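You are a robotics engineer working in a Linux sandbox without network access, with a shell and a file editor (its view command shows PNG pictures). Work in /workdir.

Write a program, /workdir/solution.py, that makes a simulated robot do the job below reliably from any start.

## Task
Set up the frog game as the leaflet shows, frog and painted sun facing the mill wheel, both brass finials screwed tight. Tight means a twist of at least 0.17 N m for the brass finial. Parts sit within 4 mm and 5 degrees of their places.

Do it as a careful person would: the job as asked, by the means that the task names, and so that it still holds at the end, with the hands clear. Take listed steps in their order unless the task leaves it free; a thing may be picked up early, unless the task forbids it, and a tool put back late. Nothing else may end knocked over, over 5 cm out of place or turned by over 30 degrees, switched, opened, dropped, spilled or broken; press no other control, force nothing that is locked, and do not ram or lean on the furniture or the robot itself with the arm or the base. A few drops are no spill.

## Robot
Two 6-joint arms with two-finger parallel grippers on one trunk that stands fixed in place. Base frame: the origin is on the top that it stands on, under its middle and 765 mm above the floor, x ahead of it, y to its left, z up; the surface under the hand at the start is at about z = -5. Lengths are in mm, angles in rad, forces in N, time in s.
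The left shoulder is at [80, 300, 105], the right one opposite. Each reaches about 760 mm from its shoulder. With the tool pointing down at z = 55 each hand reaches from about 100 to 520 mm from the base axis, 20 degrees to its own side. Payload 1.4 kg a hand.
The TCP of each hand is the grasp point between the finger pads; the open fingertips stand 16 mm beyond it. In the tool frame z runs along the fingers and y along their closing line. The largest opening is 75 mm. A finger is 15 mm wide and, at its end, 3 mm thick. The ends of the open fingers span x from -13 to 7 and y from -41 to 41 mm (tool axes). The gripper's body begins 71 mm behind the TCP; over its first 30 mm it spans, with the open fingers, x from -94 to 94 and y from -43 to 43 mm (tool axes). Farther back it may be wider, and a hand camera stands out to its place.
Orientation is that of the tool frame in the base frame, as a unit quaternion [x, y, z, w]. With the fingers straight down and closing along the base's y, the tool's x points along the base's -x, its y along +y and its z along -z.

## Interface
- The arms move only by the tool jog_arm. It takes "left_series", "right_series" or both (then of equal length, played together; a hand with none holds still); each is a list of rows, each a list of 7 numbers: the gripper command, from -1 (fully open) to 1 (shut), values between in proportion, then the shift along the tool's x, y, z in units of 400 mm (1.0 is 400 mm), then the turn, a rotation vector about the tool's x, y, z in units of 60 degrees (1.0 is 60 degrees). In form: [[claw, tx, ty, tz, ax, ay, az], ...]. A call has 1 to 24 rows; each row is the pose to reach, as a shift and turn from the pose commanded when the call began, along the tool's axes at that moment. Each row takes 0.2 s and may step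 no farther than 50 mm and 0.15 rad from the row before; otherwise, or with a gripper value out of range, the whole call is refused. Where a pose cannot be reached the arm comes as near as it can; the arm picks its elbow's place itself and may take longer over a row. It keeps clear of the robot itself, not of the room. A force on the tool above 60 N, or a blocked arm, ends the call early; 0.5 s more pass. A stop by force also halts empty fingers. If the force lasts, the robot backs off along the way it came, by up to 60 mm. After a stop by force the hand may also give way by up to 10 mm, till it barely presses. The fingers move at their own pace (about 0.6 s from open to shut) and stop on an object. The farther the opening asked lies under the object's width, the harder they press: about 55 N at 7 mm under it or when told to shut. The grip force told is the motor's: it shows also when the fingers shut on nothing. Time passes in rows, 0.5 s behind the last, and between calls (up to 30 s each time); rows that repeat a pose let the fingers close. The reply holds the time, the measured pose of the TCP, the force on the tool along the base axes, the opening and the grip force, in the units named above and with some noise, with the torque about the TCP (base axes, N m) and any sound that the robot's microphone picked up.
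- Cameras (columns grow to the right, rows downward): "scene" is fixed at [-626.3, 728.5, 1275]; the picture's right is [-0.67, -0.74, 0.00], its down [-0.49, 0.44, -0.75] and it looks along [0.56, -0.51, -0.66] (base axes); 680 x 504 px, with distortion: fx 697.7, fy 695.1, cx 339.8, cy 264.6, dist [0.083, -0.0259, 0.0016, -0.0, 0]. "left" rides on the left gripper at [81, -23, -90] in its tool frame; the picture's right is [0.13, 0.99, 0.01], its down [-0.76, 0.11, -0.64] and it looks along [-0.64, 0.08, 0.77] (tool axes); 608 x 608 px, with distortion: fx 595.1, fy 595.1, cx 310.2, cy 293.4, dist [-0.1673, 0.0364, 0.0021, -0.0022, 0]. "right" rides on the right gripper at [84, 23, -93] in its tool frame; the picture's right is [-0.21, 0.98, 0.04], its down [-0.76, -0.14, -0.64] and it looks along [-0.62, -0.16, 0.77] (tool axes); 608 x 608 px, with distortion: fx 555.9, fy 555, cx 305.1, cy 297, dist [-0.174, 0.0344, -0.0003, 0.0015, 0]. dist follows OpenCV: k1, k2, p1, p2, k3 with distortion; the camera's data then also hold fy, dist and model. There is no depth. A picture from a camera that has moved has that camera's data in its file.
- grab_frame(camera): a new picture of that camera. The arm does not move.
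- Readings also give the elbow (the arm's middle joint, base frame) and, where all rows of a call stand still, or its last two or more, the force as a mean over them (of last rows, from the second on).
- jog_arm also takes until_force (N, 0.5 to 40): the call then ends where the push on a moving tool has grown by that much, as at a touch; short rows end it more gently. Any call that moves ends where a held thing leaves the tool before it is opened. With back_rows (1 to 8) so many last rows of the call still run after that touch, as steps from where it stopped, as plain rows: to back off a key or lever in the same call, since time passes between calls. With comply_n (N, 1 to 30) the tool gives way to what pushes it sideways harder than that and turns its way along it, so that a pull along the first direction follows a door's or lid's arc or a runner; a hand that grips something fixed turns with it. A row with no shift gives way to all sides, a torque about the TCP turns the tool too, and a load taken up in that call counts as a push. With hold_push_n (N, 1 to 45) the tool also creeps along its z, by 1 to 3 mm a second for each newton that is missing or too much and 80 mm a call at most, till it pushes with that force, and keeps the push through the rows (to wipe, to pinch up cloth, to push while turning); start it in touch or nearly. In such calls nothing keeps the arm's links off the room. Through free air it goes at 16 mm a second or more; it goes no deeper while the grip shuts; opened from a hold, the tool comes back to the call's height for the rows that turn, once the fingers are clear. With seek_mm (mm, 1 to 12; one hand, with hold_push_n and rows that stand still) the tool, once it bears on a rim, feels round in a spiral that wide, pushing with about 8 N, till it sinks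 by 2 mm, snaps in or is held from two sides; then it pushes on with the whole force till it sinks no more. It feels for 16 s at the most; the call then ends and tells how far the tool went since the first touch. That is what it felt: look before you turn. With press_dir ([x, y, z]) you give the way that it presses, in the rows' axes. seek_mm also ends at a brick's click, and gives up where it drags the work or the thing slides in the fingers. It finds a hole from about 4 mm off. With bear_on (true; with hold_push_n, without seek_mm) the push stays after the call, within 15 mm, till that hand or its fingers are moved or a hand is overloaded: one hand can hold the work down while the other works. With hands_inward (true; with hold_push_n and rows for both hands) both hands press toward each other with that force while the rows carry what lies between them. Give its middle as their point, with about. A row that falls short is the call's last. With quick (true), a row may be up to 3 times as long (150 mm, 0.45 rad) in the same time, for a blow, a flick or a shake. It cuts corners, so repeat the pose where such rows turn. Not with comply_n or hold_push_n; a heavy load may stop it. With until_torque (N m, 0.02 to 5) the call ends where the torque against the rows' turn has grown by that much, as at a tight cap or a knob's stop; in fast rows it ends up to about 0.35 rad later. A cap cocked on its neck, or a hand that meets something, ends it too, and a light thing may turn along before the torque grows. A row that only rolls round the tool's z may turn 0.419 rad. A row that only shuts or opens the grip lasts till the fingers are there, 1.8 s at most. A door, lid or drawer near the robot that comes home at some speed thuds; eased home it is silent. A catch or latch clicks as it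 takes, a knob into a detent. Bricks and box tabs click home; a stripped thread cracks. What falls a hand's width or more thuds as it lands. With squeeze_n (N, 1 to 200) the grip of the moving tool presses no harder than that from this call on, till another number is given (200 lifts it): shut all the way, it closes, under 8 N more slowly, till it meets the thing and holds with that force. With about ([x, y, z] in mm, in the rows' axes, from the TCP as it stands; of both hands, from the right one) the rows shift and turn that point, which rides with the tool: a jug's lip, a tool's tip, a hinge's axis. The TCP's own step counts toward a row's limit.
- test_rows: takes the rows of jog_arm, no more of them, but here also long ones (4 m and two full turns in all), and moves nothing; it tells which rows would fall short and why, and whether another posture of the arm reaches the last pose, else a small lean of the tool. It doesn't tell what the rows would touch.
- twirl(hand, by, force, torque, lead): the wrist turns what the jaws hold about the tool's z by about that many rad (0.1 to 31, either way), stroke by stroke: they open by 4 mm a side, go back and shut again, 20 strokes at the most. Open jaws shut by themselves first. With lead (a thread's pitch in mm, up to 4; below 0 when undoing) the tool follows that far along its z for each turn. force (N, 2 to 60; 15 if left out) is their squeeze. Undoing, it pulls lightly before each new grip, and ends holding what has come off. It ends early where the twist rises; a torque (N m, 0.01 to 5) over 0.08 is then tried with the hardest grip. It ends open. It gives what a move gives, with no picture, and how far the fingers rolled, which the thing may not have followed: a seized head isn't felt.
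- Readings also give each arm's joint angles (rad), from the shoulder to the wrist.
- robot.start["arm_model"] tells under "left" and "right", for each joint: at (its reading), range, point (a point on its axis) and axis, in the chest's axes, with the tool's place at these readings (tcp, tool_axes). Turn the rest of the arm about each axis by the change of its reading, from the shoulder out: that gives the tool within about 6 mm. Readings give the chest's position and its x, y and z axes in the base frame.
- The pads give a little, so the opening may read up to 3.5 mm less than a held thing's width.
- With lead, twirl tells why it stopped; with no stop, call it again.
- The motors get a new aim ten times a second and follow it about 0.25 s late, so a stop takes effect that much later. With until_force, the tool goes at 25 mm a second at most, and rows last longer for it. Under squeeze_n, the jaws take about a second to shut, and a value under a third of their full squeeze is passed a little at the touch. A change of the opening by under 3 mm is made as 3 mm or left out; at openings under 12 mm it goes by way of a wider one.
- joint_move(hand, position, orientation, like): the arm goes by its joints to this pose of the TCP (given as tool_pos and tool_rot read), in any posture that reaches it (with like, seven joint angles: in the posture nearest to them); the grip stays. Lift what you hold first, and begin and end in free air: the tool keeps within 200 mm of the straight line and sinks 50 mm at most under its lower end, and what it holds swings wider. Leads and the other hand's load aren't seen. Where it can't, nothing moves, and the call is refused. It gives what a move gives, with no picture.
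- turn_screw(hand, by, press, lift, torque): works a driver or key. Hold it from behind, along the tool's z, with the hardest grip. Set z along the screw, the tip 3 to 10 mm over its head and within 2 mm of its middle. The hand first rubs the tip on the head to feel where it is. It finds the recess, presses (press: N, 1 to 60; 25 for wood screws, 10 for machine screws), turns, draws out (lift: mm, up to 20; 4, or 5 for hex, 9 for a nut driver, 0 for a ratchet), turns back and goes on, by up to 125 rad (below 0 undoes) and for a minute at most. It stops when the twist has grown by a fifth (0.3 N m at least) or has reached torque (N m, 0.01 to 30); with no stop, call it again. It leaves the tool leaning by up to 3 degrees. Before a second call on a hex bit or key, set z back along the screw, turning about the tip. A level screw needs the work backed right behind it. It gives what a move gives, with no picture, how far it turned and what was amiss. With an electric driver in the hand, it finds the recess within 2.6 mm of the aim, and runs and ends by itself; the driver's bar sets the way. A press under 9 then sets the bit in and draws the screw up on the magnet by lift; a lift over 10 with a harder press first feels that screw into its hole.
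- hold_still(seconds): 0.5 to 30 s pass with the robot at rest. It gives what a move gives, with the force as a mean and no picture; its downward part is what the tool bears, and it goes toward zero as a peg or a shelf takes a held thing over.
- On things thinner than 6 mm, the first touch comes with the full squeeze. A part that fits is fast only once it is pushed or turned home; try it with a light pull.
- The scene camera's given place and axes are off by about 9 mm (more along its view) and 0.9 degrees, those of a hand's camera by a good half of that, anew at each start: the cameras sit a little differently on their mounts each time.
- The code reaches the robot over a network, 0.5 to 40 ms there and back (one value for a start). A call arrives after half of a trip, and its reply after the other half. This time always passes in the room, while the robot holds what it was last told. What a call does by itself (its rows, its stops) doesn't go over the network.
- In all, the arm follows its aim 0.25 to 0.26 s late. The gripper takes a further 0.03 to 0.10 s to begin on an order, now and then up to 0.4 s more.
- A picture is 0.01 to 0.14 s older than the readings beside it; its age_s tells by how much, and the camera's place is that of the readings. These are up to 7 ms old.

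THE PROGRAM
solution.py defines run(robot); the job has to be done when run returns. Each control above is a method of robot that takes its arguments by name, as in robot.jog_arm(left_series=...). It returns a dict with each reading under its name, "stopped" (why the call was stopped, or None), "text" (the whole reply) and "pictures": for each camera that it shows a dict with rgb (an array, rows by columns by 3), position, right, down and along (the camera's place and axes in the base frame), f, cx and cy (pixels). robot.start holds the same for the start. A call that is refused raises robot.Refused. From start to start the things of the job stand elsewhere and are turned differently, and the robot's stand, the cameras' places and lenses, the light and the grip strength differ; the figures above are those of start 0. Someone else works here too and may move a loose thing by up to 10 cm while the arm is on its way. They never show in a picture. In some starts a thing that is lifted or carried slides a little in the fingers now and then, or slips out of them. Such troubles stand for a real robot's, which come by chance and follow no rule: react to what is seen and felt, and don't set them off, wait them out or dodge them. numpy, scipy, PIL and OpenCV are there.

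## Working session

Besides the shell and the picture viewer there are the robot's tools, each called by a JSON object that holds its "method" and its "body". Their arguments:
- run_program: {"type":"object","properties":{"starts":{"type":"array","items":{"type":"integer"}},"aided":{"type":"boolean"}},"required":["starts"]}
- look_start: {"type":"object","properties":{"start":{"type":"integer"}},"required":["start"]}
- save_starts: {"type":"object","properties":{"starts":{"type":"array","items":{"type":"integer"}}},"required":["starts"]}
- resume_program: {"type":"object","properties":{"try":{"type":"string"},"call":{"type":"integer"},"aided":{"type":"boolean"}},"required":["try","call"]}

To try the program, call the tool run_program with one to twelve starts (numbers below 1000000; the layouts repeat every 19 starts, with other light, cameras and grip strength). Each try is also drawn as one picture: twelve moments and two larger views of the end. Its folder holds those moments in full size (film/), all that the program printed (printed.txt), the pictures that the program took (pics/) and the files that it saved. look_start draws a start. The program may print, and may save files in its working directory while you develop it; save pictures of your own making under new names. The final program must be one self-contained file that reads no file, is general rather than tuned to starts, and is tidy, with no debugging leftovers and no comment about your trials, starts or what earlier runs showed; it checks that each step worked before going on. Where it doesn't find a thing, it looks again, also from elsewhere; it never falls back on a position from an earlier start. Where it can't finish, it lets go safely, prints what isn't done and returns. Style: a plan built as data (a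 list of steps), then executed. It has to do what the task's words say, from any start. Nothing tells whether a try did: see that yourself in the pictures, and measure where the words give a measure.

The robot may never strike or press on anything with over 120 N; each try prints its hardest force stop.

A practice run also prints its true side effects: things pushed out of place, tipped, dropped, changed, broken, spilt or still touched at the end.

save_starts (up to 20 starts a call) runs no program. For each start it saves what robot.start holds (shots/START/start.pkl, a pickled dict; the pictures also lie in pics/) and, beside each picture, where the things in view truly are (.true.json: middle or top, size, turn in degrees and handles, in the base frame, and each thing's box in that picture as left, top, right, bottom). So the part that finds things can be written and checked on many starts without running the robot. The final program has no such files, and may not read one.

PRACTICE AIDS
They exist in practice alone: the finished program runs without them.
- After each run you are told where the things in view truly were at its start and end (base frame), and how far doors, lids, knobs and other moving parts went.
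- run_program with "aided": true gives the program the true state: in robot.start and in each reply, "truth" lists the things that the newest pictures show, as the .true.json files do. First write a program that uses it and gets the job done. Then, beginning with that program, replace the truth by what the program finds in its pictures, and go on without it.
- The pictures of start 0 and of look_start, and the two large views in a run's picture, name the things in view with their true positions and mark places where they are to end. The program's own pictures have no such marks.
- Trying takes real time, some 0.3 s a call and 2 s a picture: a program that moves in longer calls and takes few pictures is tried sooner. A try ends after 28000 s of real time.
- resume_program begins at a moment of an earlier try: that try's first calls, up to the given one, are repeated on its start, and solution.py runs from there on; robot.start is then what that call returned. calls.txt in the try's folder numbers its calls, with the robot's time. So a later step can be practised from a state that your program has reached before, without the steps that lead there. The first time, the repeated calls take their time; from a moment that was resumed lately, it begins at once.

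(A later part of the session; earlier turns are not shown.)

```bash
cd /workdir; cat src/d_arm.py src/e_room.py
```

```text
# ---------------------------------------------------------------- the arms

UPPER_ARM, FOREARM, WRIST_LINK = 264.06, np.array([-60.0, 0, 245.0]), 74.0
TCP_FROM_WRIST = np.array([44.0, 0, 166.25])
LINK_MASSES = (1.4, 1.0, 0.45, 1.1)
FRICTION_LAG = np.array([0.11, 0.17, 0.14, 0.10, 0.15, 0.19]) * DEG


class Arm:
    """One arm: its kinematics, the errors of its readings, and its moves.

    Joints are counted alike for both arms: yaw, shoulder, elbow, wrist pitch, wrist yaw, roll.
    `motors` are joint angles as read; `joints` are the true ones.
    """

    def __init__(self, robot, name):
        self.robot, self.name = robot, name
        start, used = robot.start, [0, 1, 3, 4, 5, 6]
        model = start["arm_model"][name]
        self.side = 1 if name == "left" else -1
        self.signs = np.array([-self.side, 1, 1, 1, -self.side, -self.side])
        self.zero = np.array([0, 0, 0, 0, np.pi / 2, 0])
        self.range = np.sort((np.array(model["range"])[used] - self.zero[:, None]) * self.signs[:, None])
        self.base = self.told_base = np.array([*model["point"][0][:2], start["chest position"][2]])
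        self.offset, self.sag, self.backlash = np.zeros(6), np.zeros(6), np.zeros(6)
        self.lash, self.droop = np.zeros(6), np.zeros(6)
        self.motors = None
        self.claw = -1.0
        self.load = None
        self.note(start)
        self.commanded = self.read
        self.told_mount = inv(self.read) @ View(start["pictures"][name]).told
        self.mount = self.told_mount

    def links(self, joints):
        """Poses of the shoulder, elbow, wrist pitch joint, wrist and tool."""
        q = np.asarray(joints, float)
        shoulder = shift(self.base) @ spins(2, q[..., 0]) @ shift(20, 0, 0) @ spins(1, q[..., 1])
        elbow = shoulder @ shift(0, 0, UPPER_ARM) @ spins(1, q[..., 2])
        pitch = elbow @ shift(FOREARM) @ spins(1, q[..., 3])
        wrist = pitch @ shift(0, 0, WRIST_LINK) @ spins(0, q[..., 4])
        return shoulder, elbow, pitch, wrist, wrist @ spins(2, q[..., 5]) @ shift(TCP_FROM_WRIST)

    def forward(self, joints):
        return self.links(joints)[-1]

    def solve(self, poses):
        """Joints for tool poses, and how far (rad) they stay within the limits; below 0 is out of reach."""
        poses = np.asarray(poses)
        wrist = poses[..., :3, 3] - poses[..., :3, :3] @ TCP_FROM_WRIST - self.base
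        yaw = np.arctan2(wrist[..., 1], wrist[..., 0])
        rot = spins(2, -yaw) @ poses
        pitch = np.arctan2(rot[..., 0, 2], rot[..., 2, 2]) % (2 * np.pi)
        out = np.hypot(wrist[..., 0], wrist[..., 1]) - 20 - WRIST_LINK * np.sin(pitch)
        up = wrist[..., 2] - WRIST_LINK * np.cos(pitch)
        fore = np.linalg.norm(FOREARM)
        cos = (out ** 2 + up ** 2 - UPPER_ARM ** 2 - fore ** 2) / (2 * UPPER_ARM * fore)
        bend = np.arccos(np.clip(cos, -1, 1))
        shoulder = np.arctan2(out, up) - np.arctan2(fore * np.sin(bend), UPPER_ARM + fore * np.cos(bend))
        elbow = bend + np.arctan2(-FOREARM[0], FOREARM[2])
        joints = np.stack([yaw, shoulder, elbow, pitch - shoulder - elbow, -np.arcsin(np.clip(rot[..., 1, 2], -1, 1)),
                           np.arctan2(rot[..., 1, 0], rot[..., 1, 1])], -1)
        motors = joints - self.offset
        room = np.minimum(motors - self.range[:, 0], self.range[:, 1] - motors).min(-1)
        return joints, np.minimum(room, np.where(cos < 1, bend - 0.2, 0.8 - cos))

    def motors_at(self, reading):
        return self.solve(shift(self.base - self.told_base) @ reading)[0]

    def reading_at(self, motors):
        return shift(self.told_base - self.base) @ self.forward(motors)

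    def loads(self, joints):
        """The torque that gravity puts on each joint, in N m."""
        shoulder, elbow, pitch, wrist, tool = self.links(joints)
        p = [f[..., :3, 3] for f in (shoulder, elbow, pitch, wrist, tool)]
        middles = [(p[0] + p[1]) / 2, (p[1] + p[2]) / 2, 0.3 * p[2] + 0.7 * p[3], 0.8 * p[3] + 0.2 * p[4]]
        axes = [shoulder[..., :3, 1]] * 3 + [wrist[..., :3, 0], tool[..., :3, 2]]
        torques = [np.zeros(p[0].shape[:-1])]
        for axis, k in zip(axes, (0, 1, 2, 3, 3)):
            lever = sum(m * (c - p[k]) for m, c in zip(LINK_MASSES[k:], middles[k:]))
            torques.append((np.cross(lever, -9.81e-3 * Z) * axis).sum(-1))
        return np.stack(torques, -1)

    def true_joints(self, motors, lash):
        return motors + self.offset + self.sag * self.loads(motors) - self.backlash * lash

    def motor_joints(self, joints, lash):
        return joints - self.offset - self.sag * self.loads(joints - self.offset) + self.backlash * lash

    @property
    def joints(self):
        return self.true_joints(self.motors, self.lash)

    @property
    def tool(self):
        return self.forward(self.joints)

    def note(self, reply):
        """Takes in the readings of a reply."""
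        self.read = frame(Rotation.from_quat(reply[self.name + "_tool_rot"]).as_matrix(),
                          reply[self.name + "_tool_pos"])
        self.width = reply[self.name + "_width"]
        self.force = np.array(reply[self.name + "_wrist_force"])
        self.torque = np.array(reply[self.name + "_ft_torque"])
        self.moved_to(self.motors_at(self.read))

    def moved_to(self, motors):
        if self.motors is not None:
            self.lash = np.clip(self.lash + (motors - self.motors) / (0.15 * DEG), -1, 1)
        self.motors = motors

    def picture(self):
        view = View(self.robot.grab_frame(camera=self.name)["pictures"][self.name], self)
        self.moved_to(self.motors_at(view.told @ inv(self.told_mount)))
        view.joints, view.lash, view.width = self.motors, self.lash, self.width
        view.pose = self.tool @ self.mount
        view.screens = [(gripper_solid(round(self.width)), self.tool, 1.0)]
        return view

    def send(self, poses, **options):
        """Sends commanded poses as rows.  Gives the reply of the last call."""
        while True:
            rows, origin = [], inv(self.commanded)
            for pose in poses[:20]:
                step = origin @ pose
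                if rows and np.linalg.norm(rotvec(step)) > 2.4:
                    break
                rows.append([float(v) for v in (self.claw, *step[:3, 3] / 400, *rotvec(step) / (60 * DEG))])
            reply = self.robot.jog_arm(**{self.name + "_series": rows}, **options)
            self.note(reply)
            self.text = reply["text"]
            self.cut_short = bool(reply["stopped"]) or "out of reach" in reply["text"]
            self.commanded = self.read if self.cut_short else poses[len(rows) - 1]
            poses = poses[len(rows):]
            if self.cut_short or not poses:
                return reply

    def follow(self, path, pace=40.0, **options):
        """Moves through true joint angles, at most `pace` mm a row."""
        path = np.vstack([self.joints, path])
        dense = np.vstack([np.linspace(a, b, int(np.abs(b - a).max() / (pace / 4000)) + 2)[1:]
                           for a, b in zip(path, path[1:])])
        way = np.clip((dense - np.vstack([np.tile(path[0], (4, 1)), dense])[:len(dense)]) / (0.1 * DEG), -1, 1)
        way += (1 - np.abs(way)) * self.lash
        motors = np.clip(self.motor_joints(dense, way) + FRICTION_LAG * way + self.droop,
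                         self.range[:, 0] + 0.004, self.range[:, 1] - 0.004)
        aims, poses, last = self.reading_at(motors), [], self.commanded
        for aim, following in zip(aims, [*aims[1:], None]):
            if following is not None:
                far, angle = gap(last, following)
                if far < pace and angle < pace / 300:
                    continue
            far, angle = gap(last, aim)
            count = int(max(far / 48, angle / 0.145)) + 1
            poses += [between(last, aim, (i + 1) / count) for i in range(count)]
            last = aim
        return self.send(poses, **options)

    def straight(self, goal, start=None):
        """Joints along a straight line of the tool, and the least room to the limits on it."""
        start = self.tool if start is None else start
        far, angle = gap(start, goal)
        count = int(max(far / 6, angle / 0.04)) + 1
        joints, room = self.solve([between(start, goal, (i + 1) / count) for i in range(count)])
        return joints, room.min()

    def settle(self, goal, within=0.35, tries=5):
        """Nudges the command until the tool, which trails it, rests at `goal`."""
        wanted = self.solve(goal)[0]
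        for _ in range(tries):
            far, angle = gap(self.tool, goal)
            if far < within and angle < within * 0.6 * DEG:
                break
            miss = wanted - self.joints
            way = np.clip(miss / (0.05 * DEG), -1, 1)
            aim = self.motors_at(self.commanded)
            slack = np.clip(FRICTION_LAG - (aim - self.motors) * np.sign(miss), 0, 2 * FRICTION_LAG)
            play = self.backlash * (1 - self.lash * np.sign(miss))
            aim = aim + np.clip(miss, -0.03, 0.03) + way * (0.8 * slack + play)
            self.send([self.reading_at(np.clip(aim, self.range[:, 0] + 0.004, self.range[:, 1] - 0.004))])
            trace('   settle', gap(self.tool, goal)[0], miss / DEG, (wanted - self.joints) / DEG)
        return gap(self.tool, goal)[0]

    @property
    def strain(self):
        """How far the joints are held back from their command, beyond what friction accounts for."""
        return self.motors_at(self.commanded) - self.motors - FRICTION_LAG * self.lash

    def relax(self):
        """Takes the command back to where the tool is, so that it pushes on nothing."""
        self.droop = np.zeros(6)
        self.send([self.read])

    def set_width(self, width):
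        self.claw = float(np.clip(1 - 2 * width / OPEN_WIDTH, -1, 1))

    def grip(self, width, **options):
        self.set_width(width)
        return self.send([self.commanded], **options)


def sight_fingers(arm, views):
    """Finds where the camera sits against the fingers, which stay sharp in a mean of pictures."""
    mean = copy.copy(views[0])
    mean.rgb, mean.cache, mean.screens = np.mean([v.rgb for v in views], 0), {}, []
    mean.pose = mount = arm.told_mount
    rot, spread = mount[:3, :3], np.diag([5, 5, 5, 0.4 * DEG, 0.4 * DEG, 0.4 * DEG])
    doubt = np.block([[rot, np.cross(mount[:3, 3], rot.T).T], [np.zeros((3, 3)), rot]]) @ spread
    fit = max((fit_solid([mean], gripper_solid(round(mean.width)), np.eye(4), doubt, (), (30, 20, 12, 8, 5, 3, 2, 2),
                         0.01, twist(doubt @ [x, y, 0, 0, 0, 0])) for x in (-1, 0, 1) for y in (-1, 0, 1)),
              key=lambda f: f.score)
    trace('fingers', arm.name, fit.score, fit.pose[:3, 3], rotvec(fit.pose) / DEG)
    arm.finger_mount, arm.mount_doubt = mount, spread
    if fit.score > 0.35:
        arm.finger_mount = inv(fit.pose) @ mount
        arm.mount_doubt = spread @ np.linalg.cholesky(4 * np.linalg.inv(fit.info) + np.diag([0.003] * 3 + [0.1] * 3))
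    arm.mount = arm.finger_mount


def calibrate(arms, views, cabinet):
    """Fits the arms' errors and the cabinet's pose to the views in which the cabinet was registered."""
    doubt = np.r_[np.r_[[0.7, 0.5, 0.5, 4, 4, 4], [1e-3, 0.04, 0.1, 0.3, 0.6, 1.0], [0.04] + [0.025] * 5] * DEG,
                  12, 12, 3]
    usual = np.r_[np.r_[np.zeros(6), [0, 0.01, 0.0, 0.1, 0.6, 1.2], [0.12, 0.02, 0.01, 0.01, 0.03, 0.05]] * DEG,
                  0, 0, 0]
    groups = []
    for arm in arms:
        own = [v for v in views if v.arm is arm]
        motors = np.array([v.joints for v in own]).reshape(-1, 6)
        groups.append((motors, arm.loads(motors), np.array([v.lash for v in own]).reshape(-1, 6),
                       np.array([inv(v.on_cabinet) for v in own]).reshape(-1, 4, 4)))

    def unpack(v):
        placed = shift(cabinet[:3, 3] + v[:3]) @ turn(Z, heading(cabinet) + v[3] * DEG)
        return placed, [(usual + doubt * w[:21], arm.finger_mount @ twist(arm.mount_doubt @ w[21:]))
                        for arm, w in zip(arms, v[4:].reshape(len(arms), 27))]

    def misses(v):
        placed, errors = unpack(v)
        out = [v[:4] / 100, v[4:]]
        for arm, (motors, loads, lash, seen), (e, mount) in zip(arms, groups, errors):
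            if len(motors):
                tool = arm.forward(motors + e[:6] + e[6:12] * loads - e[12:18] * lash)
                miss = inv(placed) @ shift(arm.told_base + e[18:] - arm.base) @ tool @ mount @ seen
                miss = np.c_[miss[:, :3, 3] / 0.4, rotvec(miss) / (0.1 * DEG)]
                out.append((miss / (1 + (miss ** 2).mean(1, keepdims=True) / 4) ** 0.4).ravel())
        return np.concatenate(out)

    placed, errors = unpack(least_squares(misses, np.zeros(4 + 27 * len(arms)), max_nfev=60).x)
    for arm, (e, mount) in zip(arms, errors):
        arm.offset, arm.sag, arm.backlash = e[:6], e[6:12], e[12:18]
        arm.base, arm.mount = arm.told_base + e[18:], mount
    return placed



# ---------------------------------------------------------------- keeping clear

@dataclass(eq=False)
class Thing:
    kind: Kind
    pose: np.ndarray
    seat: np.ndarray = None

    @property
    def middle(self):
        return apply(self.pose, self.kind.solid.middle)


def box_distance(points, bounds):
    out = np.maximum(bounds[0] - points, points - bounds[1])
    return np.linalg.norm(out.clip(0), axis=-1) + out.max(-1).clip(None, 0)


def arm_balls(arm, joints, width, load=None):
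    """Centres and radii of balls that fill the hand with its load, and then the arm's links."""
    shoulder, elbow, pitch, wrist, tool = arm.links(joints)
    camera = arm.mount[:3, 3]
    balls = [gripper_balls(width), [(*camera, 21)], [(*(u * camera + (1 - u) * np.array([-10, 0, -110])), 16)
                                                   for u in (0.3, 0.65)]]
    if load is not None:
        balls.append(np.c_[apply(load[1], load[0].kind.balls[:, :3]), load[0].kind.balls[:, 3]])
    chain = [(tool, np.vstack(balls)), (pitch, [(0, 0, 0, 42), (0, 0, 40, 40)]),
             (elbow, [(-60, 0, z, 40) for z in range(0, 241, 48)]),
             (shoulder, [(0, 0, z, 48) for z in range(104, 265, 53)])]
    centres = [np.asarray(b)[:, :3] @ np.swapaxes(f[..., :3, :3], -1, -2) + f[..., None, :3, 3] for f, b in chain]
    return np.concatenate(centres, -2).astype(np.float32), np.concatenate([np.asarray(b)[:, 3] for _, b in chain])


class Room:
    """What is known to stand on the table."""

    FAR = 40.0

    def __init__(self, arms):
        self.arms = arms
        self.things = []
        self.zones = [(np.eye(4), np.array([(-60, -55, -20), (55, 55, 900)]))]
        self.table = 0.0
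        self.random = np.random.default_rng(0)

    def of(self, name):
        return [t for t in self.things if t.kind.name == name]

    def boxes(self, skip=()):
        held = [arm.load[0] for arm in self.arms if arm.load]
        return self.zones + [(t.pose, b) for t in self.things if t not in skip and t not in held for b in t.kind.bounds]

    def distance(self, points, radii, boxes):
        """How far balls stay from the boxes, up to FAR."""
        flat, reach = points.reshape(-1, 3), np.broadcast_to(radii, points.shape[:-1]).ravel()
        apart = np.full(len(flat), self.FAR, np.float32)
        low, high = flat.T - (reach + self.FAR), flat.T + (reach + self.FAR)
        least, most = low.min(1), high.max(1)
        for pose, bounds in boxes:
            corners = apply(pose, block(*bounds.T))
            a, b = corners.min(0), corners.max(0)
            if (a < most).all() and (b > least).all():
                near = np.flatnonzero(low[2] < b[2])
                for k in (0, 1):
                    near = near[(low[k, near] < b[k]) & (high[k, near] > a[k])]
                apart[near] = np.minimum(apart[near], box_distance(apply(inv(pose), flat[near]), bounds) - reach[near])
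        return apart.reshape(points.shape[:-1])

    def clearance(self, arm, joints, width=None, load=None, skip=(), alone=False):
        """The least distance of the arm from everything else, for each row of joints."""
        joints = np.reshape(joints, (-1, 6))
        if not len(joints):
            return np.zeros(0)
        points, radii = arm_balls(arm, joints, arm.width if width is None else width, load)
        bulk = radii > 15
        spare = np.where(bulk, 4.0, 0.0)
        apart = np.minimum(self.distance(points, radii, self.boxes(skip)), points[..., 2] - radii - self.table) - spare
        hand = slice(0, len(radii) - 12)
        column = np.hypot(*(points[:, hand, :2] - arm.base[:2]).T).T - 62
        apart[:, hand] = np.minimum(apart[:, hand], np.maximum(column, points[:, hand, 2] - 160) - radii[hand])
        least = apart.min(1)
        front = np.flatnonzero(bulk[hand])[-3:]
        own = np.linalg.norm(points[:, front, None] - points[:, None, -8:], axis=-1) - radii[front, None] - radii[-8:]
        least = np.minimum(least, own.min((1, 2)) + 10)
        for other in self.arms:
            if other is not arm and not alone:
                centres, sizes = arm_balls(other, other.joints, other.width, other.load)
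                centres, sizes = np.vstack([centres, other.base]), np.r_[sizes, 70]
                near = (np.linalg.norm(centres[:, None] - points[:, 0], axis=-1) < 420).any(0)
                between_arms = cdist(points[near].reshape(-1, 3), centres) - sizes
                least[near] = np.minimum(least[near], (between_arms.min(1).reshape(-1, len(radii)) - radii).min(1) - 15)
        return least

    def route(self, arm, goal, margin=18.0):
        """Joint angles that lead to `goal` with room to spare, or None."""
        start = arm.joints
        ends = self.clearance(arm, [start, goal], load=arm.load)
        end_points = arm.forward(np.array([start, goal]))[:, :3, 3]

        def free(a, b):
            way = np.linspace(a, b, int(effort(a, b) / 0.035) + 2)
            from_ends = np.linalg.norm(arm.forward(way)[:, None, :3, 3] - end_points, axis=-1)
            needed = np.minimum(margin, (np.minimum(ends, margin) - 1.5 + 0.15 * from_ends).min(1))
            return (self.clearance(arm, way, load=arm.load) >= needed).all()

        def raised(joints):
            lifts = [arm.solve(shift(0, 0, up) @ arm.forward(joints)) for up in (40, 90)]
            return [q for q, room in lifts if room > 0.02] + [
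                np.clip(joints + tilt, *(arm.range.T + arm.offset + [[0.03], [-0.03]]))
                for tilt in ([0, -0.15, 0, 0, 0, 0], [0, -0.35, 0, 0, 0, 0], [0, -0.3, -0.2, 0, 0, 0],
                             [0, -0.6, 0, 0, 0, 0], [0, -0.4, 0.3, -0.3, 0, 0])]

        if free(start, goal):
            return [goal]
        around = (start + goal) / 2 + self.random.normal(size=(150, 6)) * [0.4, 0.35, 0.35, 0.4, 0.3, 0.5] - [0, 0.3, 0, 0, 0, 0]
        around = around[arm.solve(arm.forward(around))[1] > 0.05]
        nodes = np.vstack([raised(start), raised(goal), around])
        nodes = np.vstack([start, nodes[self.clearance(arm, nodes, load=arm.load) > margin][:60], goal])
        lengths, checked = effort(nodes[:, None], nodes) + 0.15, {}
        lengths[0, -1] = np.inf
        for _ in range(250):
            total, before = dijkstra(lengths, indices=0, return_predecessors=True)
            if not np.isfinite(total[-1]):
                break
            path = [len(nodes) - 1]
            while path[0]:
                path.insert(0, before[path[0]])
            for leg in zip(path, path[1:]):
                if leg not in checked:
                    checked[leg] = free(*nodes[list(leg)])
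                if not checked[leg]:
                    lengths[leg] = np.inf
                    break
            else:
                return list(nodes[path[1:]])
        return None

    def in_sight(self, eyes, point, skip=()):
        line = point + np.linspace(0.08, 1, 24)[:, None, None] * (eyes - point)
        return self.distance(line, 0.0, self.boxes(skip)[len(self.zones):]).min(0) > 1

    def vantages(self, arm, point, distance, skip=(), steep=0.5):
        """Joints from which the hand's camera sees `point` just beyond the fingertips."""
        rots = np.array([tool_rot(*angles) for angles in itertools.product(
            np.arange(-180, 180, 20) * DEG, np.arange(0, 71, 14) * DEG, np.arange(-110, 111, 22) * DEG)])
        sight = arm.mount[:3, 3] + distance * unit(np.array([0, 0, 50]) - arm.mount[:3, 3])
        rots[:, :3, 3] = point - rots[:, :3, :3] @ sight
        joints, room = arm.solve(rots)
        eyes = (rots @ arm.mount)[:, :3, 3]
        good = (room > 0.08) & (unit(eyes - point)[:, 2] > steep)
        joints, eyes = joints[good], eyes[good]
        if len(joints):
            good = (self.clearance(arm, joints, load=arm.load) > 22) & self.in_sight(eyes, point, skip)
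            joints, eyes = joints[good], eyes[good]
        return joints, unit(eyes - point)

    # ------------------------------------------------------------ grips

    def grip_costs(self, arm, thing, poses, rise, wanted=None):
        """The cost of each grip on a thing at each of its poses; infinite where the arm can't do it.

        The hand must be able to come and go along its fingers, and to rise with the thing.
        """
        kind = thing.kind
        tools = np.asarray(poses)[:, None] @ kind.grips
        stages = [tools, tools @ shift(0, 0, -APPROACH / 2), tools @ shift(0, 0, -APPROACH), shift(0, 0, rise) @ tools]
        joints, room = arm.solve(np.array(stages))
        room = room.min(0)
        costs = np.where((room > 0.04) & (True if wanted is None else wanted), 0.06 / room.clip(0.02), np.inf)
        for width in np.unique(kind.widths):
            for stage in joints:
                left = np.isfinite(costs) & (kind.widths == width)
                clear = self.clearance(arm, stage[left], min(width + GRIP_SPARE, OPEN_WIDTH), skip=[thing], alone=True)
                costs[left] += np.where(clear > 0.3, 0.5 / (1 + clear.clip(0)) ** 1.5, np.inf)
        return costs

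    def free_spots(self, arm, thing):
        """A few places on the table, in easy reach, where a thing can be set down for a new grip."""
        ring = [arm.base[:2] + r * np.array([np.cos(a), np.sin(a)])
                for r in (210, 250, 290, 330) for a in np.arange(-95, 50, 9) * DEG]
        spots = np.c_[ring, np.full(len(ring), self.table + 4)]
        clear = self.distance(spots, 45.0, self.boxes([thing]))
        chosen = []
        for k in np.argsort(-clear.clip(None, 30) + np.abs(np.linalg.norm(spots - arm.base, axis=1) - 270) / 10):
            if clear[k] > 0 and all(np.linalg.norm(spots[k] - s) > 110 for s in chosen):
                chosen.append(spots[k])
        return [s - 4 * Z for s in chosen[:3]]

    def next_grip(self, arm, thing, goals, rise, shunned=()):
        """The grip to take now, and the pose to bring the thing to: a goal, or a stop on the way."""
        kind = thing.kind
        now = self.grip_costs(arm, thing, [thing.pose], min(kind.depth, 30) + 8)[0] + kind.costs
        now[list(shunned)] += 3
        if not np.isfinite(now).any():
            raise Trouble(f"the {kind.name} can't be gripped where it is")
        direct = now + self.grip_costs(arm, thing, goals, rise, np.isfinite(now))
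        if direct.min() < DIRECT_LIMIT:
            goal, grip = np.unravel_index(direct.argmin(), direct.shape)
            return grip, goals[goal], True
        last = self.grip_costs(arm, thing, goals, rise).min(0) + kind.costs
        rest = kind.rests[0] if kind.name != "bridge" or thing.pose[1, 2] == 9 else kind.rests[0]
        stops = np.array([shift(spot) @ turn(Z, yaw) @ rest @ flip for spot in self.free_spots(arm, thing)
                          for yaw in np.arange(0, 360, 20) * DEG
                          for flip in (kind.twins if kind.name == "bridge" else kind.twins[:1])])
        costs = self.grip_costs(arm, thing, stops, 20) if len(stops) else np.full((1, len(now)), np.inf)
        onward = (costs + last).min(1)
        further = (costs + onward[:, None]).min(0) + kind.costs + STOP_COST
        total = now + costs + STOP_COST + np.minimum(onward, (costs + further).min(1))[:, None]
        if np.isfinite(direct.min()) and direct.min() <= total.min():
            goal, grip = np.unravel_index(direct.argmin(), direct.shape)
            return grip, goals[goal], True
        if not np.isfinite(total.min()):
            raise Trouble(f"no grip brings the {kind.name} to its place")
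        stop, grip = np.unravel_index(total.argmin(), total.shape)
        return grip, stops[stop], False


APPROACH, GRIP_SPARE = 36.0, 12.0
DIRECT_LIMIT, STOP_COST = 3.0, 1.5


def effort(a, b):
    return np.linalg.norm((a - b) * [1, 1, 0.8, 0.6, 0.5, 0.4], axis=-1)
```

```bash
cd /workdir; cat src/g_job.py dev.py ex4.py lib.py crops.py ex5.py
```

```text
# ---------------------------------------------------------------- the work

class Lost(Trouble):
    """A part is not where it was thought to be."""


def spread(mm, degrees):
    return np.diag(np.r_[np.broadcast_to(mm, 3), np.broadcast_to(degrees, 3) * DEG])


class Worker:
    """Looks at things, takes them and seats them."""

    def __init__(self, robot):
        self.robot = robot
        self.right, self.left = self.arms = Arm(robot, "right"), Arm(robot, "left")
        self.room = Room(self.arms)
        self.cabinet = None

    # ------------------------------------------------------------ moving

    def travel(self, arm, joints):
        for _ in range(3):
            path = self.room.route(arm, joints) or self.room.route(arm, joints, 7.0)
            if path is None:
                break
            arm.follow(path, 30.0 if arm.load else 45.0)
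            if not arm.cut_short or (arm.load and arm.width < 2):
                return
            trace('travel cut short', arm.name, arm.text)
        raise Trouble(f"the {arm.name} arm finds no way")

    def travel_to(self, arm, tool):
        joints, room = arm.solve(tool)
        if room < 0:
            raise Trouble(f"a place is out of the {arm.name} arm's reach")
        self.travel(arm, joints)

    def line(self, arm, tool, pace=12.0, **options):
        joints, room = arm.straight(tool)
        if room < -0.01:
            raise Trouble(f"a place is out of the {arm.name} arm's reach")
        return arm.follow(joints, pace, **options)

    def visit(self, arm, options, costs):
        """Goes to the cheapest of several rows of joints that the arm finds a way to."""
        for k in np.argsort(costs)[:6]:
            try:
                self.travel(arm, options[k])
                return k
            except Trouble:
                continue
        raise Trouble(f"the {arm.name} arm finds no place to look from")

    # ------------------------------------------------------------ seeing

    def screens(self, skip=()):
        return [(t.kind.solid, t.pose, 0.7) for t in self.room.things if t not in skip]

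    def picture(self, arm):
        view = arm.picture()
        for other in self.arms:
            if other.load:
                other.load[0].pose = other.tool @ other.load[1]
            if other is not arm:
                view.screens.append((gripper_solid(round(other.width)), other.tool, 3.0))
        keep_view(view)
        return view

    def register(self, view, rough=False):
        """Finds the cabinet in a view.  Gives whether it was found."""
        cabinet, eye = self.cabinet.pose, view.pose[:3, 3]
        points, bare = apply(cabinet, CABINET_EDGES[0]), np.ones(len(CABINET_EDGES[0]), bool)
        for solid, pose, margin in view.screens + self.screens([self.cabinet]):
            bare[bare] = ~solid.hides(apply(inv(pose), points[bare]), apply(inv(pose), eye), 1.5)
        seen = inv(view.pose) @ cabinet
        if rough:
            fits = [fit_cabinet(view, s, (10, 6, 4, 3, 2, 2)) for s in guess_cabinet(view, seen) + [seen]]
        else:
            fits = [fit_cabinet(view, seen, reaches, (2.5, 0.5 * DEG), bare) for reaches in ((14, 9, 5, 3, 2, 2), (5, 3, 2))]
        seen, agree, shown = max(fits, key=lambda f: f[1])
        trace('  register', view.arm.name, int(agree), shown, (inv(cabinet) @ view.pose @ seen)[:3, 3])
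        if agree > (150 if rough else 35) and agree > (0.35 if rough else 0.45) * shown:
            view.on_cabinet = inv(seen)
        return view.on_cabinet is not None

    def look(self, arm, point, distance, before=(), skip=(), steep=0.5):
        """Takes a picture of a point, from a side unlike those of the views `before`."""
        joints, sides = self.room.vantages(arm, point, distance, skip, steep)
        costs = effort(joints, arm.joints) * 0.3
        for view in before:
            costs += 3 * np.exp(-(np.linalg.norm(sides - unit(view.pose[:3, 3] - point), axis=1) / 0.7) ** 2)
        self.visit(arm, joints, costs)
        return self.picture(arm)

    def find_cabinet(self):
        """Looks over the table, first where the scene camera shows green, till the cabinet's top shows."""
        arm, level = self.right, CABINET_HEIGHT - 5
        hint = green_patch(View(self.robot.start["pictures"]["scene"]), level)
        ahead = [np.array([arm.base[0] + 360, arm.base[1] + aside, level]) for aside in (0, 150, -150, 300)]
        views = []
        for point in ahead if hint is None else [hint, hint] + ahead:
            views.append(self.look(arm, point, 380, views[-1:]))
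            middle = green_patch(views[-1], level)
            self.cabinet = Thing(KINDS["cabinet"], shift(point if middle is None else middle))
            if self.register(views[-1], rough=True):
                seen = views[-1].pose @ inv(views[-1].on_cabinet)
                self.cabinet.pose = shift(*seen[:2, 3], level) @ turn(Z, heading(seen))
                self.room.things = [self.cabinet]
                return
        raise Trouble("the cabinet is not to be seen")

    def calibrate(self):
        """Finds the cabinet, and learns the arms' errors from many views of it."""
        room, views = self.room, []
        known = room.zones + [(np.eye(4), np.array(b)) for b in BEYOND_RACK]
        for arm in self.arms:
            arm.follow([arm.joints - [0, 0.35, 0, 0, 0, 0]])
        room.zones = known + [(np.eye(4), np.array(b)) for b in UNSEEN_TABLE]
        self.find_cabinet()
        middle = self.cabinet.pose[:3, 3]
        room.zones = known + [(shift(*middle[:2], 0), np.array(b)) for b in UNSEEN]
        for arm, count in ((self.left, 9), (self.right, 14)):
            options = np.vstack([room.vantages(arm, middle + [dx, dy, 0], far, [self.cabinet], 0.42)[0]
                                 for dx, dy, far in ((0, 0, 230), (-30, 0, 330), (0, 40 * arm.side, 420))])
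            own = []
            for _ in range(count):
                apart = np.linalg.norm(options[:, None] - [v.joints for v in own], axis=2).min(1) if own else 0
                self.visit(arm, options, 0.35 * effort(options, arm.joints) - apart)
                own.append(self.picture(arm))
                self.register(own[-1], rough=True)
            sight_fingers(arm, own)
            views += [v for v in own if v.on_cabinet is not None]
            self.stand_by(arm)
        self.cabinet.pose = calibrate(self.arms, views, self.cabinet.pose)
        room.table = self.cabinet.pose[2, 3] - CABINET_HEIGHT
        trace('calibrated', len(views), np.array([np.linalg.norm((inv(self.cabinet.pose) @ v.arm.forward(v.arm.true_joints(v.joints, v.lash)) @ v.arm.mount @ inv(v.on_cabinet))[:3, 3]) for v in views]))
        trace(*[(a.offset / DEG, a.sag / DEG, a.backlash / DEG, a.mount[:3, 3] - a.finger_mount[:3, 3], a.base - a.told_base) for a in self.arms])
        room.zones = known

    def stand_by(self, arm):
        self.travel_to(arm, shift(190, 290 * arm.side, 260) @ tool_rot(-0.2 * arm.side, 0.7))

    def watch(self, point):
        """Puts the left camera where it sees a place on the cabinet from the side."""
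        arm = self.left
        joints, sides = self.room.vantages(arm, point, 400, self.room.things, 0.3)
        tools = arm.forward(joints)
        self.visit(arm, joints, -sides[:, 1] + 0.3 * sides[:, 2] + 0.1 * effort(joints, arm.joints)
                   - 0.002 * tools[:, 1, 3])

    def examine(self, arm, thing):
        """Finds a thing's exact pose in close views from several sides."""
        views = []
        for _ in range(3):
            views.append(self.look(arm, thing.middle, 150 + 1.2 * thing.kind.solid.radius, views, [thing]))
        fit = refit(views, thing, self.screens([thing]))
        trace('examine', thing.kind.name, fit.score, fit.shown, gap(fit.pose, thing.pose), fit.slips.ravel())
        if fit.score < 0.3:
            raise Lost(f"the {thing.kind.name} is not where it was")
        thing.pose = fit.pose

    # ------------------------------------------------------------ taking and seating

    def take(self, arm, thing, grip):
        kind = thing.kind
        tool, width = kind.grips[grip], kind.widths[grip]
        arm.set_width(width + GRIP_SPARE)
        self.travel_to(arm, thing.pose @ tool @ shift(0, 0, -APPROACH))
        fit = fit_solid([self.picture(arm)], kind.solid, thing.pose, spread(0.8, 0.7), self.screens([thing]), wobble=0.1)
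        trace('take', kind.name, width, fit.score, fit.shown, (inv(thing.pose @ tool) @ fit.pose @ tool)[:3, 3])
        if fit.score < 0.25:
            raise Lost(f"the {kind.name} is not where it was")
        thing.pose = fit.pose
        self.line(arm, thing.pose @ tool)
        arm.settle(thing.pose @ tool, 0.8, 2)
        before = inv(arm.tool) @ thing.pose
        arm.grip(0, squeeze_n=200)
        trace('  shut', arm.width, (inv(thing.pose @ tool) @ arm.tool)[:3, 3], rotvec(inv(thing.pose @ tool) @ arm.tool) / DEG)
        held = inv(tool)
        held[[0, 2], 3] = before[[0, 2], 3]
        arm.load = (thing, held)
        self.line(arm, shift(0, 0, min(kind.depth, 30) + 8) @ arm.tool, 8.0)
        arm.droop = arm.strain
        trace('  lifted', arm.width, arm.droop / DEG, arm.force, arm.torque)
        if arm.width < width - 5:
            arm.load = None
            raise Lost(f"the {kind.name} is not in the fingers")

    def sight_load(self, arm, watchers=()):
        """Measures how the held thing sits, against the cabinet where the pictures show it."""
        thing, held = arm.load
        views = [self.picture(a) for a in (arm, *watchers)]
        for view in views:
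            if self.register(view):
                moved = self.cabinet.pose @ view.on_cabinet @ inv(view.pose)
                view.pose = moved @ view.pose
                view.screens[0] = (view.screens[0][0], moved @ view.screens[0][1], 1.0)
        tool = views[0].pose @ inv(arm.mount)
        views = views[:1] + [v for v in views[1:] if v.on_cabinet is not None]
        rot = held[:3, :3].T
        doubt = np.block([[rot, np.cross(inv(held)[:3, 3], rot.T).T], [np.zeros((3, 3)), rot]]) @ spread((2, 0.5, 2), (1, 4, 1))
        fit = max((fit_solid(views, thing.kind.solid, tool @ held, doubt, self.screens([thing]), reaches, 0.12)
                   for reaches in ((16, 11, 8, 5, 3, 2, 2), (6, 4, 3, 2, 2))), key=lambda f: f.score)
        trace('  load', thing.kind.name, fit.score, fit.shown, (inv(tool) @ fit.pose @ inv(held))[:3, 3], rotvec(inv(tool) @ fit.pose @ inv(held)) / DEG, fit.slips.ravel())
        keep_fit(views, thing.kind.name, fit)
        arm.load = (thing, inv(tool) @ fit.pose)
        return inv(arm.tool) @ fit.pose

    def let_go(self, arm, width):
        thing, held = arm.load
        arm.relax()
        thing.pose, arm.load = arm.tool @ held, None
        arm.grip(width + GRIP_SPARE)
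        self.line(arm, arm.tool @ shift(0, 0, -APPROACH))

    def set_down(self, arm, pose):
        thing, width = arm.load[0], arm.width
        self.travel_to(arm, shift(0, 0, 20) @ pose @ inv(arm.load[1]))
        arm.droop = arm.strain
        self.sight_load(arm)
        self.line(arm, shift(0, 0, 4) @ pose @ inv(arm.load[1]), 6.0)
        arm.settle(shift(0, 0, 4) @ pose @ inv(arm.load[1]), 1.0, 2)
        self.line(arm, shift(0, 0, -3) @ pose @ inv(arm.load[1]), 3.0)
        trace('  set down', (inv(pose) @ arm.tool @ arm.load[1])[:3, 3], arm.strain / DEG)
        self.let_go(arm, width)

    def seat(self, arm, goal):
        thing, width = arm.load[0], arm.width
        depth = thing.kind.depth
        self.travel_to(arm, shift(0, 0, depth + 10) @ goal @ inv(arm.load[1]))
        arm.droop = arm.strain
        held = self.sight_load(arm, [self.left])
        self.line(arm, shift(0, 0, depth + 3) @ goal @ inv(held), 5.0)
        arm.settle(shift(0, 0, depth + 3) @ goal @ inv(held))
        held = self.sight_load(arm, [self.left])
        trace('  hover', (inv(goal) @ arm.tool @ held)[:3, 3], rotvec(inv(goal) @ arm.tool @ held) / DEG)
        arm.settle(shift(0, 0, depth + 3) @ goal @ inv(held))
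        for over in (3, 10, 20):
            self.line(arm, shift(0, 0, -over) @ goal @ inv(held), 4.0)
            off = inv(goal) @ arm.tool @ held
            trace('  down', over, off[:3, 3], rotvec(off) / DEG, arm.force, arm.torque, arm.strain / DEG, arm.text[-100:] if 'sound' in arm.text else '')
            keep_strain(arm)
            if off[2, 3] < 0.8:
                break
        self.let_go(arm, width)


BEYOND_RACK = [[(470, 150, -20), (900, 900, 240)], [(290, 330, -20), (900, 900, 390)]]
UNSEEN_TABLE = [[(-100, -900, -20), (900, -400, 90)], [(200, -400, -20), (900, 230, 90)],
                [(170, -200, -20), (900, 220, 155)], [(510, -900, -20), (900, 900, 290)]]
UNSEEN = [[(-450, -650, 0), (250, -140, 90)], [(-260, 130, 0), (100, 410, 155)], [(140, -450, 0), (400, 30, 290)]]


def refit(views, thing, screens):
    return max((fit_solid(views, thing.kind.solid, thing.pose @ twist(v), spread(4, 4), screens, reaches)
                for v, reaches in (([0] * 6, (20, 14, 10, 7, 5, 3, 2, 2)), ([0] * 6, (9, 6, 4, 3, 2, 2)))),
               key=lambda f: f.score)

import pickle, time
np.set_printoptions(precision=2, suppress=True, linewidth=200)
def truth_of(reply):
    T={}
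    for t in reply.get('truth',[]): T.setdefault(t['name'].split()[-1],[]).append(t)
    return T
def dump(name,views,**kw):
    out=[]
    for v in views:
        d={k:x for k,x in v.__dict__.items() if k not in('cache','arm','screens')}; d['hand']=v.arm.name if v.arm else None; out.append(d)
    pickle.dump((out,kw),open(name,'wb'))
def undump(name):
    out,kw=pickle.load(open(name,'rb')); V=[]
    for d in out:
        v=View.__new__(View); v.__dict__.update(d); v.cache={}; v.arm=None; v.screens=[]; V.append(v)
    return V,kw
def truth_things(T,W=np.eye(4)):
    "rough poses from the truth lists (tilted things are guessed)"
    out=[]
    for name,K in KINDS.items():
        for t in T.get(name,[]):
            if name=='board': continue
            yaw=t['yaw']+(0 if name in('bridge','panel') else 90); rest=K.rests[0]
            if name=='bridge': rest=turn(X,np.pi/2) if t['tilt']>45 else np.eye(4)
            elif name in('wheel','panel','fence','cabinet') or t['tilt']<20: rest=np.eye(4)
            else: rest=min(K.rests,key=lambda r:abs(np.arccos(r[2,2])/DEG-t['tilt']))
            rot=frame((turn(Z,yaw*DEG)@rest)[:3,:3]); P=shift(t['centre'])@rot@shift(-K.solid.middle)
            if t['tilt']>20 and name!='wheel': P[2,3]+=t['foot_top_z'][0]-apply(P,K.solid.corners)[:,2].min()
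            out.append(Thing(K,W@P))
    return out
def saved_truth(s):
    import json; T={}
    for c in ('scene','left','right'):
        for t in json.load(open(f'/workdir/shots/{s}/pics/000_{c}.true.json'))['things']:
            L=T.setdefault(t['name'].split()[-1],[])
            if all(x['centre']!=t['centre'] for x in L): L.append(t)
    return T
SEATS=[('frog',shift(0,0,0)),('fork',shift(-85,27,0)),('fork',shift(-85,-27,0)),('wheel',shift(-85,0,25)),
  ('bridge',shift(-85,80,0)@turn(Z,np.pi/2)),('bridge',shift(-85,-80,0)@turn(Z,np.pi/2)),('post',shift(110,125,0)),('post',shift(110,-125,0)),
  ('panel',shift(110,0,0)@turn(Z,np.pi/2)),('fence',shift(-30,125,0)),('fence',shift(-30,-125,0)),('finial',shift(110,125,100)),('finial',shift(110,-125,100))]
def truth_room(arms,T,W=np.eye(4)):
    room=Room(arms); room.things=truth_things(T,W); cab=room.of('cabinet')[0].pose; room.table=cab[2,3]-62
    room.things.append(Thing(KINDS['board'],cab@shift(-85,-280,-62+BOARD)))
    room.zones.append((cab@shift(223,-201,-62+133)@turn(Y,20*DEG),np.array([(-8,-195,-145),(30,195,145)])))
    return room,cab
KEPT=[];FITS=[];STRAIN=[]
def trace(*a):
    def f(x):
        if isinstance(x,(float,np.floating)): return '%.2f'%x
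        if isinstance(x,tuple): return '('+' '.join(map(f,x))+')'
        if isinstance(x,np.ndarray) and x.ndim==1: return '['+' '.join('%.2f'%y if abs(y)<10 else '%.1f'%y for y in x)+']'
        return str(x)
    LOG.write(' '.join(map(f,a))+'\n'); LOG.flush()
import sys
LOG=sys.stdout
def keep_view(v): v.n=len(KEPT); v.mount=v.arm.mount; KEPT.append(v); [setattr(x,'cache',{}) for x in KEPT[-30:-29]]
def keep_fit(views,name,fit): FITS.append(([v.n for v in views],name,fit.pose,fit.slips,fit.score))
def keep_strain(arm): STRAIN.append((arm.name,arm.joints,arm.strain,arm.force,arm.torque))
def run(robot):
    global LOG
    import traceback
    LOG=open('log.txt','w')
    w=Worker(robot); R,L=w.arms; T=truth_of(robot.start); t0=time.time()
    try:
        w.calibrate(); cab=w.cabinet.pose; c=T['cabinet'][0]
        W=cab@inv(shift(*c['centre'][:2],c['foot_top_z'][1])@turn(Z,(c['yaw']+90)*DEG))
        room,_=truth_room(w.arms,T,W); room.things=[t for t in room.things if t.kind.name!='cabinet']+[w.cabinet]; w.room=room
        room.zones.append((np.eye(4),np.array([(470,130,0),(800,600,240)]))); room.zones.append((np.eye(4),np.array([(280,330,0),(800,600,390)])))
        w.watch(apply(cab,[-50,0,20]))
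        for name,seat in SEATS[:8]:
            c=[t for t in room.of(name) if t.seat is None]; th=c[0]; K=th.kind; goals=np.array([cab@seat@t for t in K.twins])
            trace('=====',name,time.time()-t0)
            if name=='post': w.stand_by(L)
            try:
              for hop in range(4):
                w.examine(R,th)
                g,P,done=room.next_grip(R,th,goals,K.depth+10)
                w.take(R,th,g)
                if done:
                    if name=='post': w.travel_to(R,shift(0,0,60)@P@inv(R.load[1])); w.watch(apply(P,[0,0,40]))
                    w.seat(R,P); break
                w.set_down(R,P)
            except Trouble as e:
                trace('TROUBLE',e)
                if R.load: raise
            th.seat=seat
        w.stand_by(R); w.picture(L)
    except Exception: trace(traceback.format_exc())
    dump('views.pkl',KEPT,cab=w.cabinet.pose,T=T,fits=FITS,strain=STRAIN,things=[(t.kind.name,t.pose) for t in w.room.things],arms={a.name:{k:getattr(a,k) for k in('offset','sag','backlash','base','mount')} for a in w.arms})
import glob
exec(''.join(open(f).read() for f in sorted(glob.glob('/workdir/src/[a-x]_*.py')))+open('/workdir/dev.py').read())
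class Fake:
    def __init__(s,n): s.start=pickle.load(open(f'/workdir/shots/{n}/start.pkl','rb'))
from lib import *
def crop(v,c,rad,size=300,gamma=.8):
    u=v.project(np.array(c,float)); d=np.linalg.norm(np.array(c)-v.pose[:3,3]); r=rad*v.focal[0]/d
    up=v.project(np.array(c,float)+Z*10)-u; a=np.arctan2(up[1],up[0])+np.pi/2
    s=2*r/size; M=np.array([[s*np.cos(a),-s*np.sin(a),0],[s*np.sin(a),s*np.cos(a),0]]); M[:,2]=u-M[:,:2]@[size/2,size/2]
    im=cv2.warpAffine(v.rgb[...,::-1].copy(),M,(size,size),flags=cv2.INTER_CUBIC|cv2.WARP_INVERSE_MAP)
    Mi=cv2.invertAffineTransform(M)
    return (255*(im/255.)**gamma).astype(np.uint8),lambda uv:uv@Mi[:,:2].T+Mi[:,2]
def sheet(ims,cols,name='v/a.png'):
    ims=list(ims)
    while len(ims)%cols: ims.append(ims[0]*0)
    cv2.imwrite(name,np.vstack([np.hstack(ims[i:i+cols]) for i in range(0,len(ims),cols)]))
def run(robot):
    w=Worker(robot); R,L=w.arms; rec=[]
    def step(q,n=1,tag=''):
        r=R.send([R.reading_at(x) for x in np.reshape(q,(-1,6))])
        rec.append((tag,np.reshape(q,(-1,6))[-1],R.motors,np.array(r['right_joint angles']),r['right_tool_pos'],r['right_tool_rot'],R.force,R.torque,r['time_s']))
        return r
    R.follow([R.joints-[0,.35,0,0,0,0]])
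    for P in (shift(300,-350,170)@tool_rot(0,.3),shift(500,-250,200)@tool_rot(0,.8)):
        q=R.solve(P)[0]; R.follow([q]); r=step(q,tag='at'); print(r['text']); v=R.picture(); print(v.told[:3],R.motors-rec[-1][2])
        for k in range(4): step(q,tag='hold')
        for a in list(np.arange(1,9))+list(np.arange(7,-9,-1))+list(np.arange(-7,1)): step(q+a*.1*DEG,tag='sweep')
        for amp in (.5,1.,2.):
            for rep in range(2):
                step([q+amp*DEG*s for s in(1,1,.5,0)],tag='from+%.1f'%amp); step([q-amp*DEG*s for s in(1,1,.5,0)],tag='from-%.1f'%amp)
        for amp in (.3,.5,.8):
            for rep in range(3): step([q+amp*DEG*s*(-1)**rep for s in(1,-.85,.7,-.6,.5,-.4,.3,-.2,.1,0)],tag='dither%.1f'%amp)
    pickle.dump(rec,open('rec.pkl','wb'))
```

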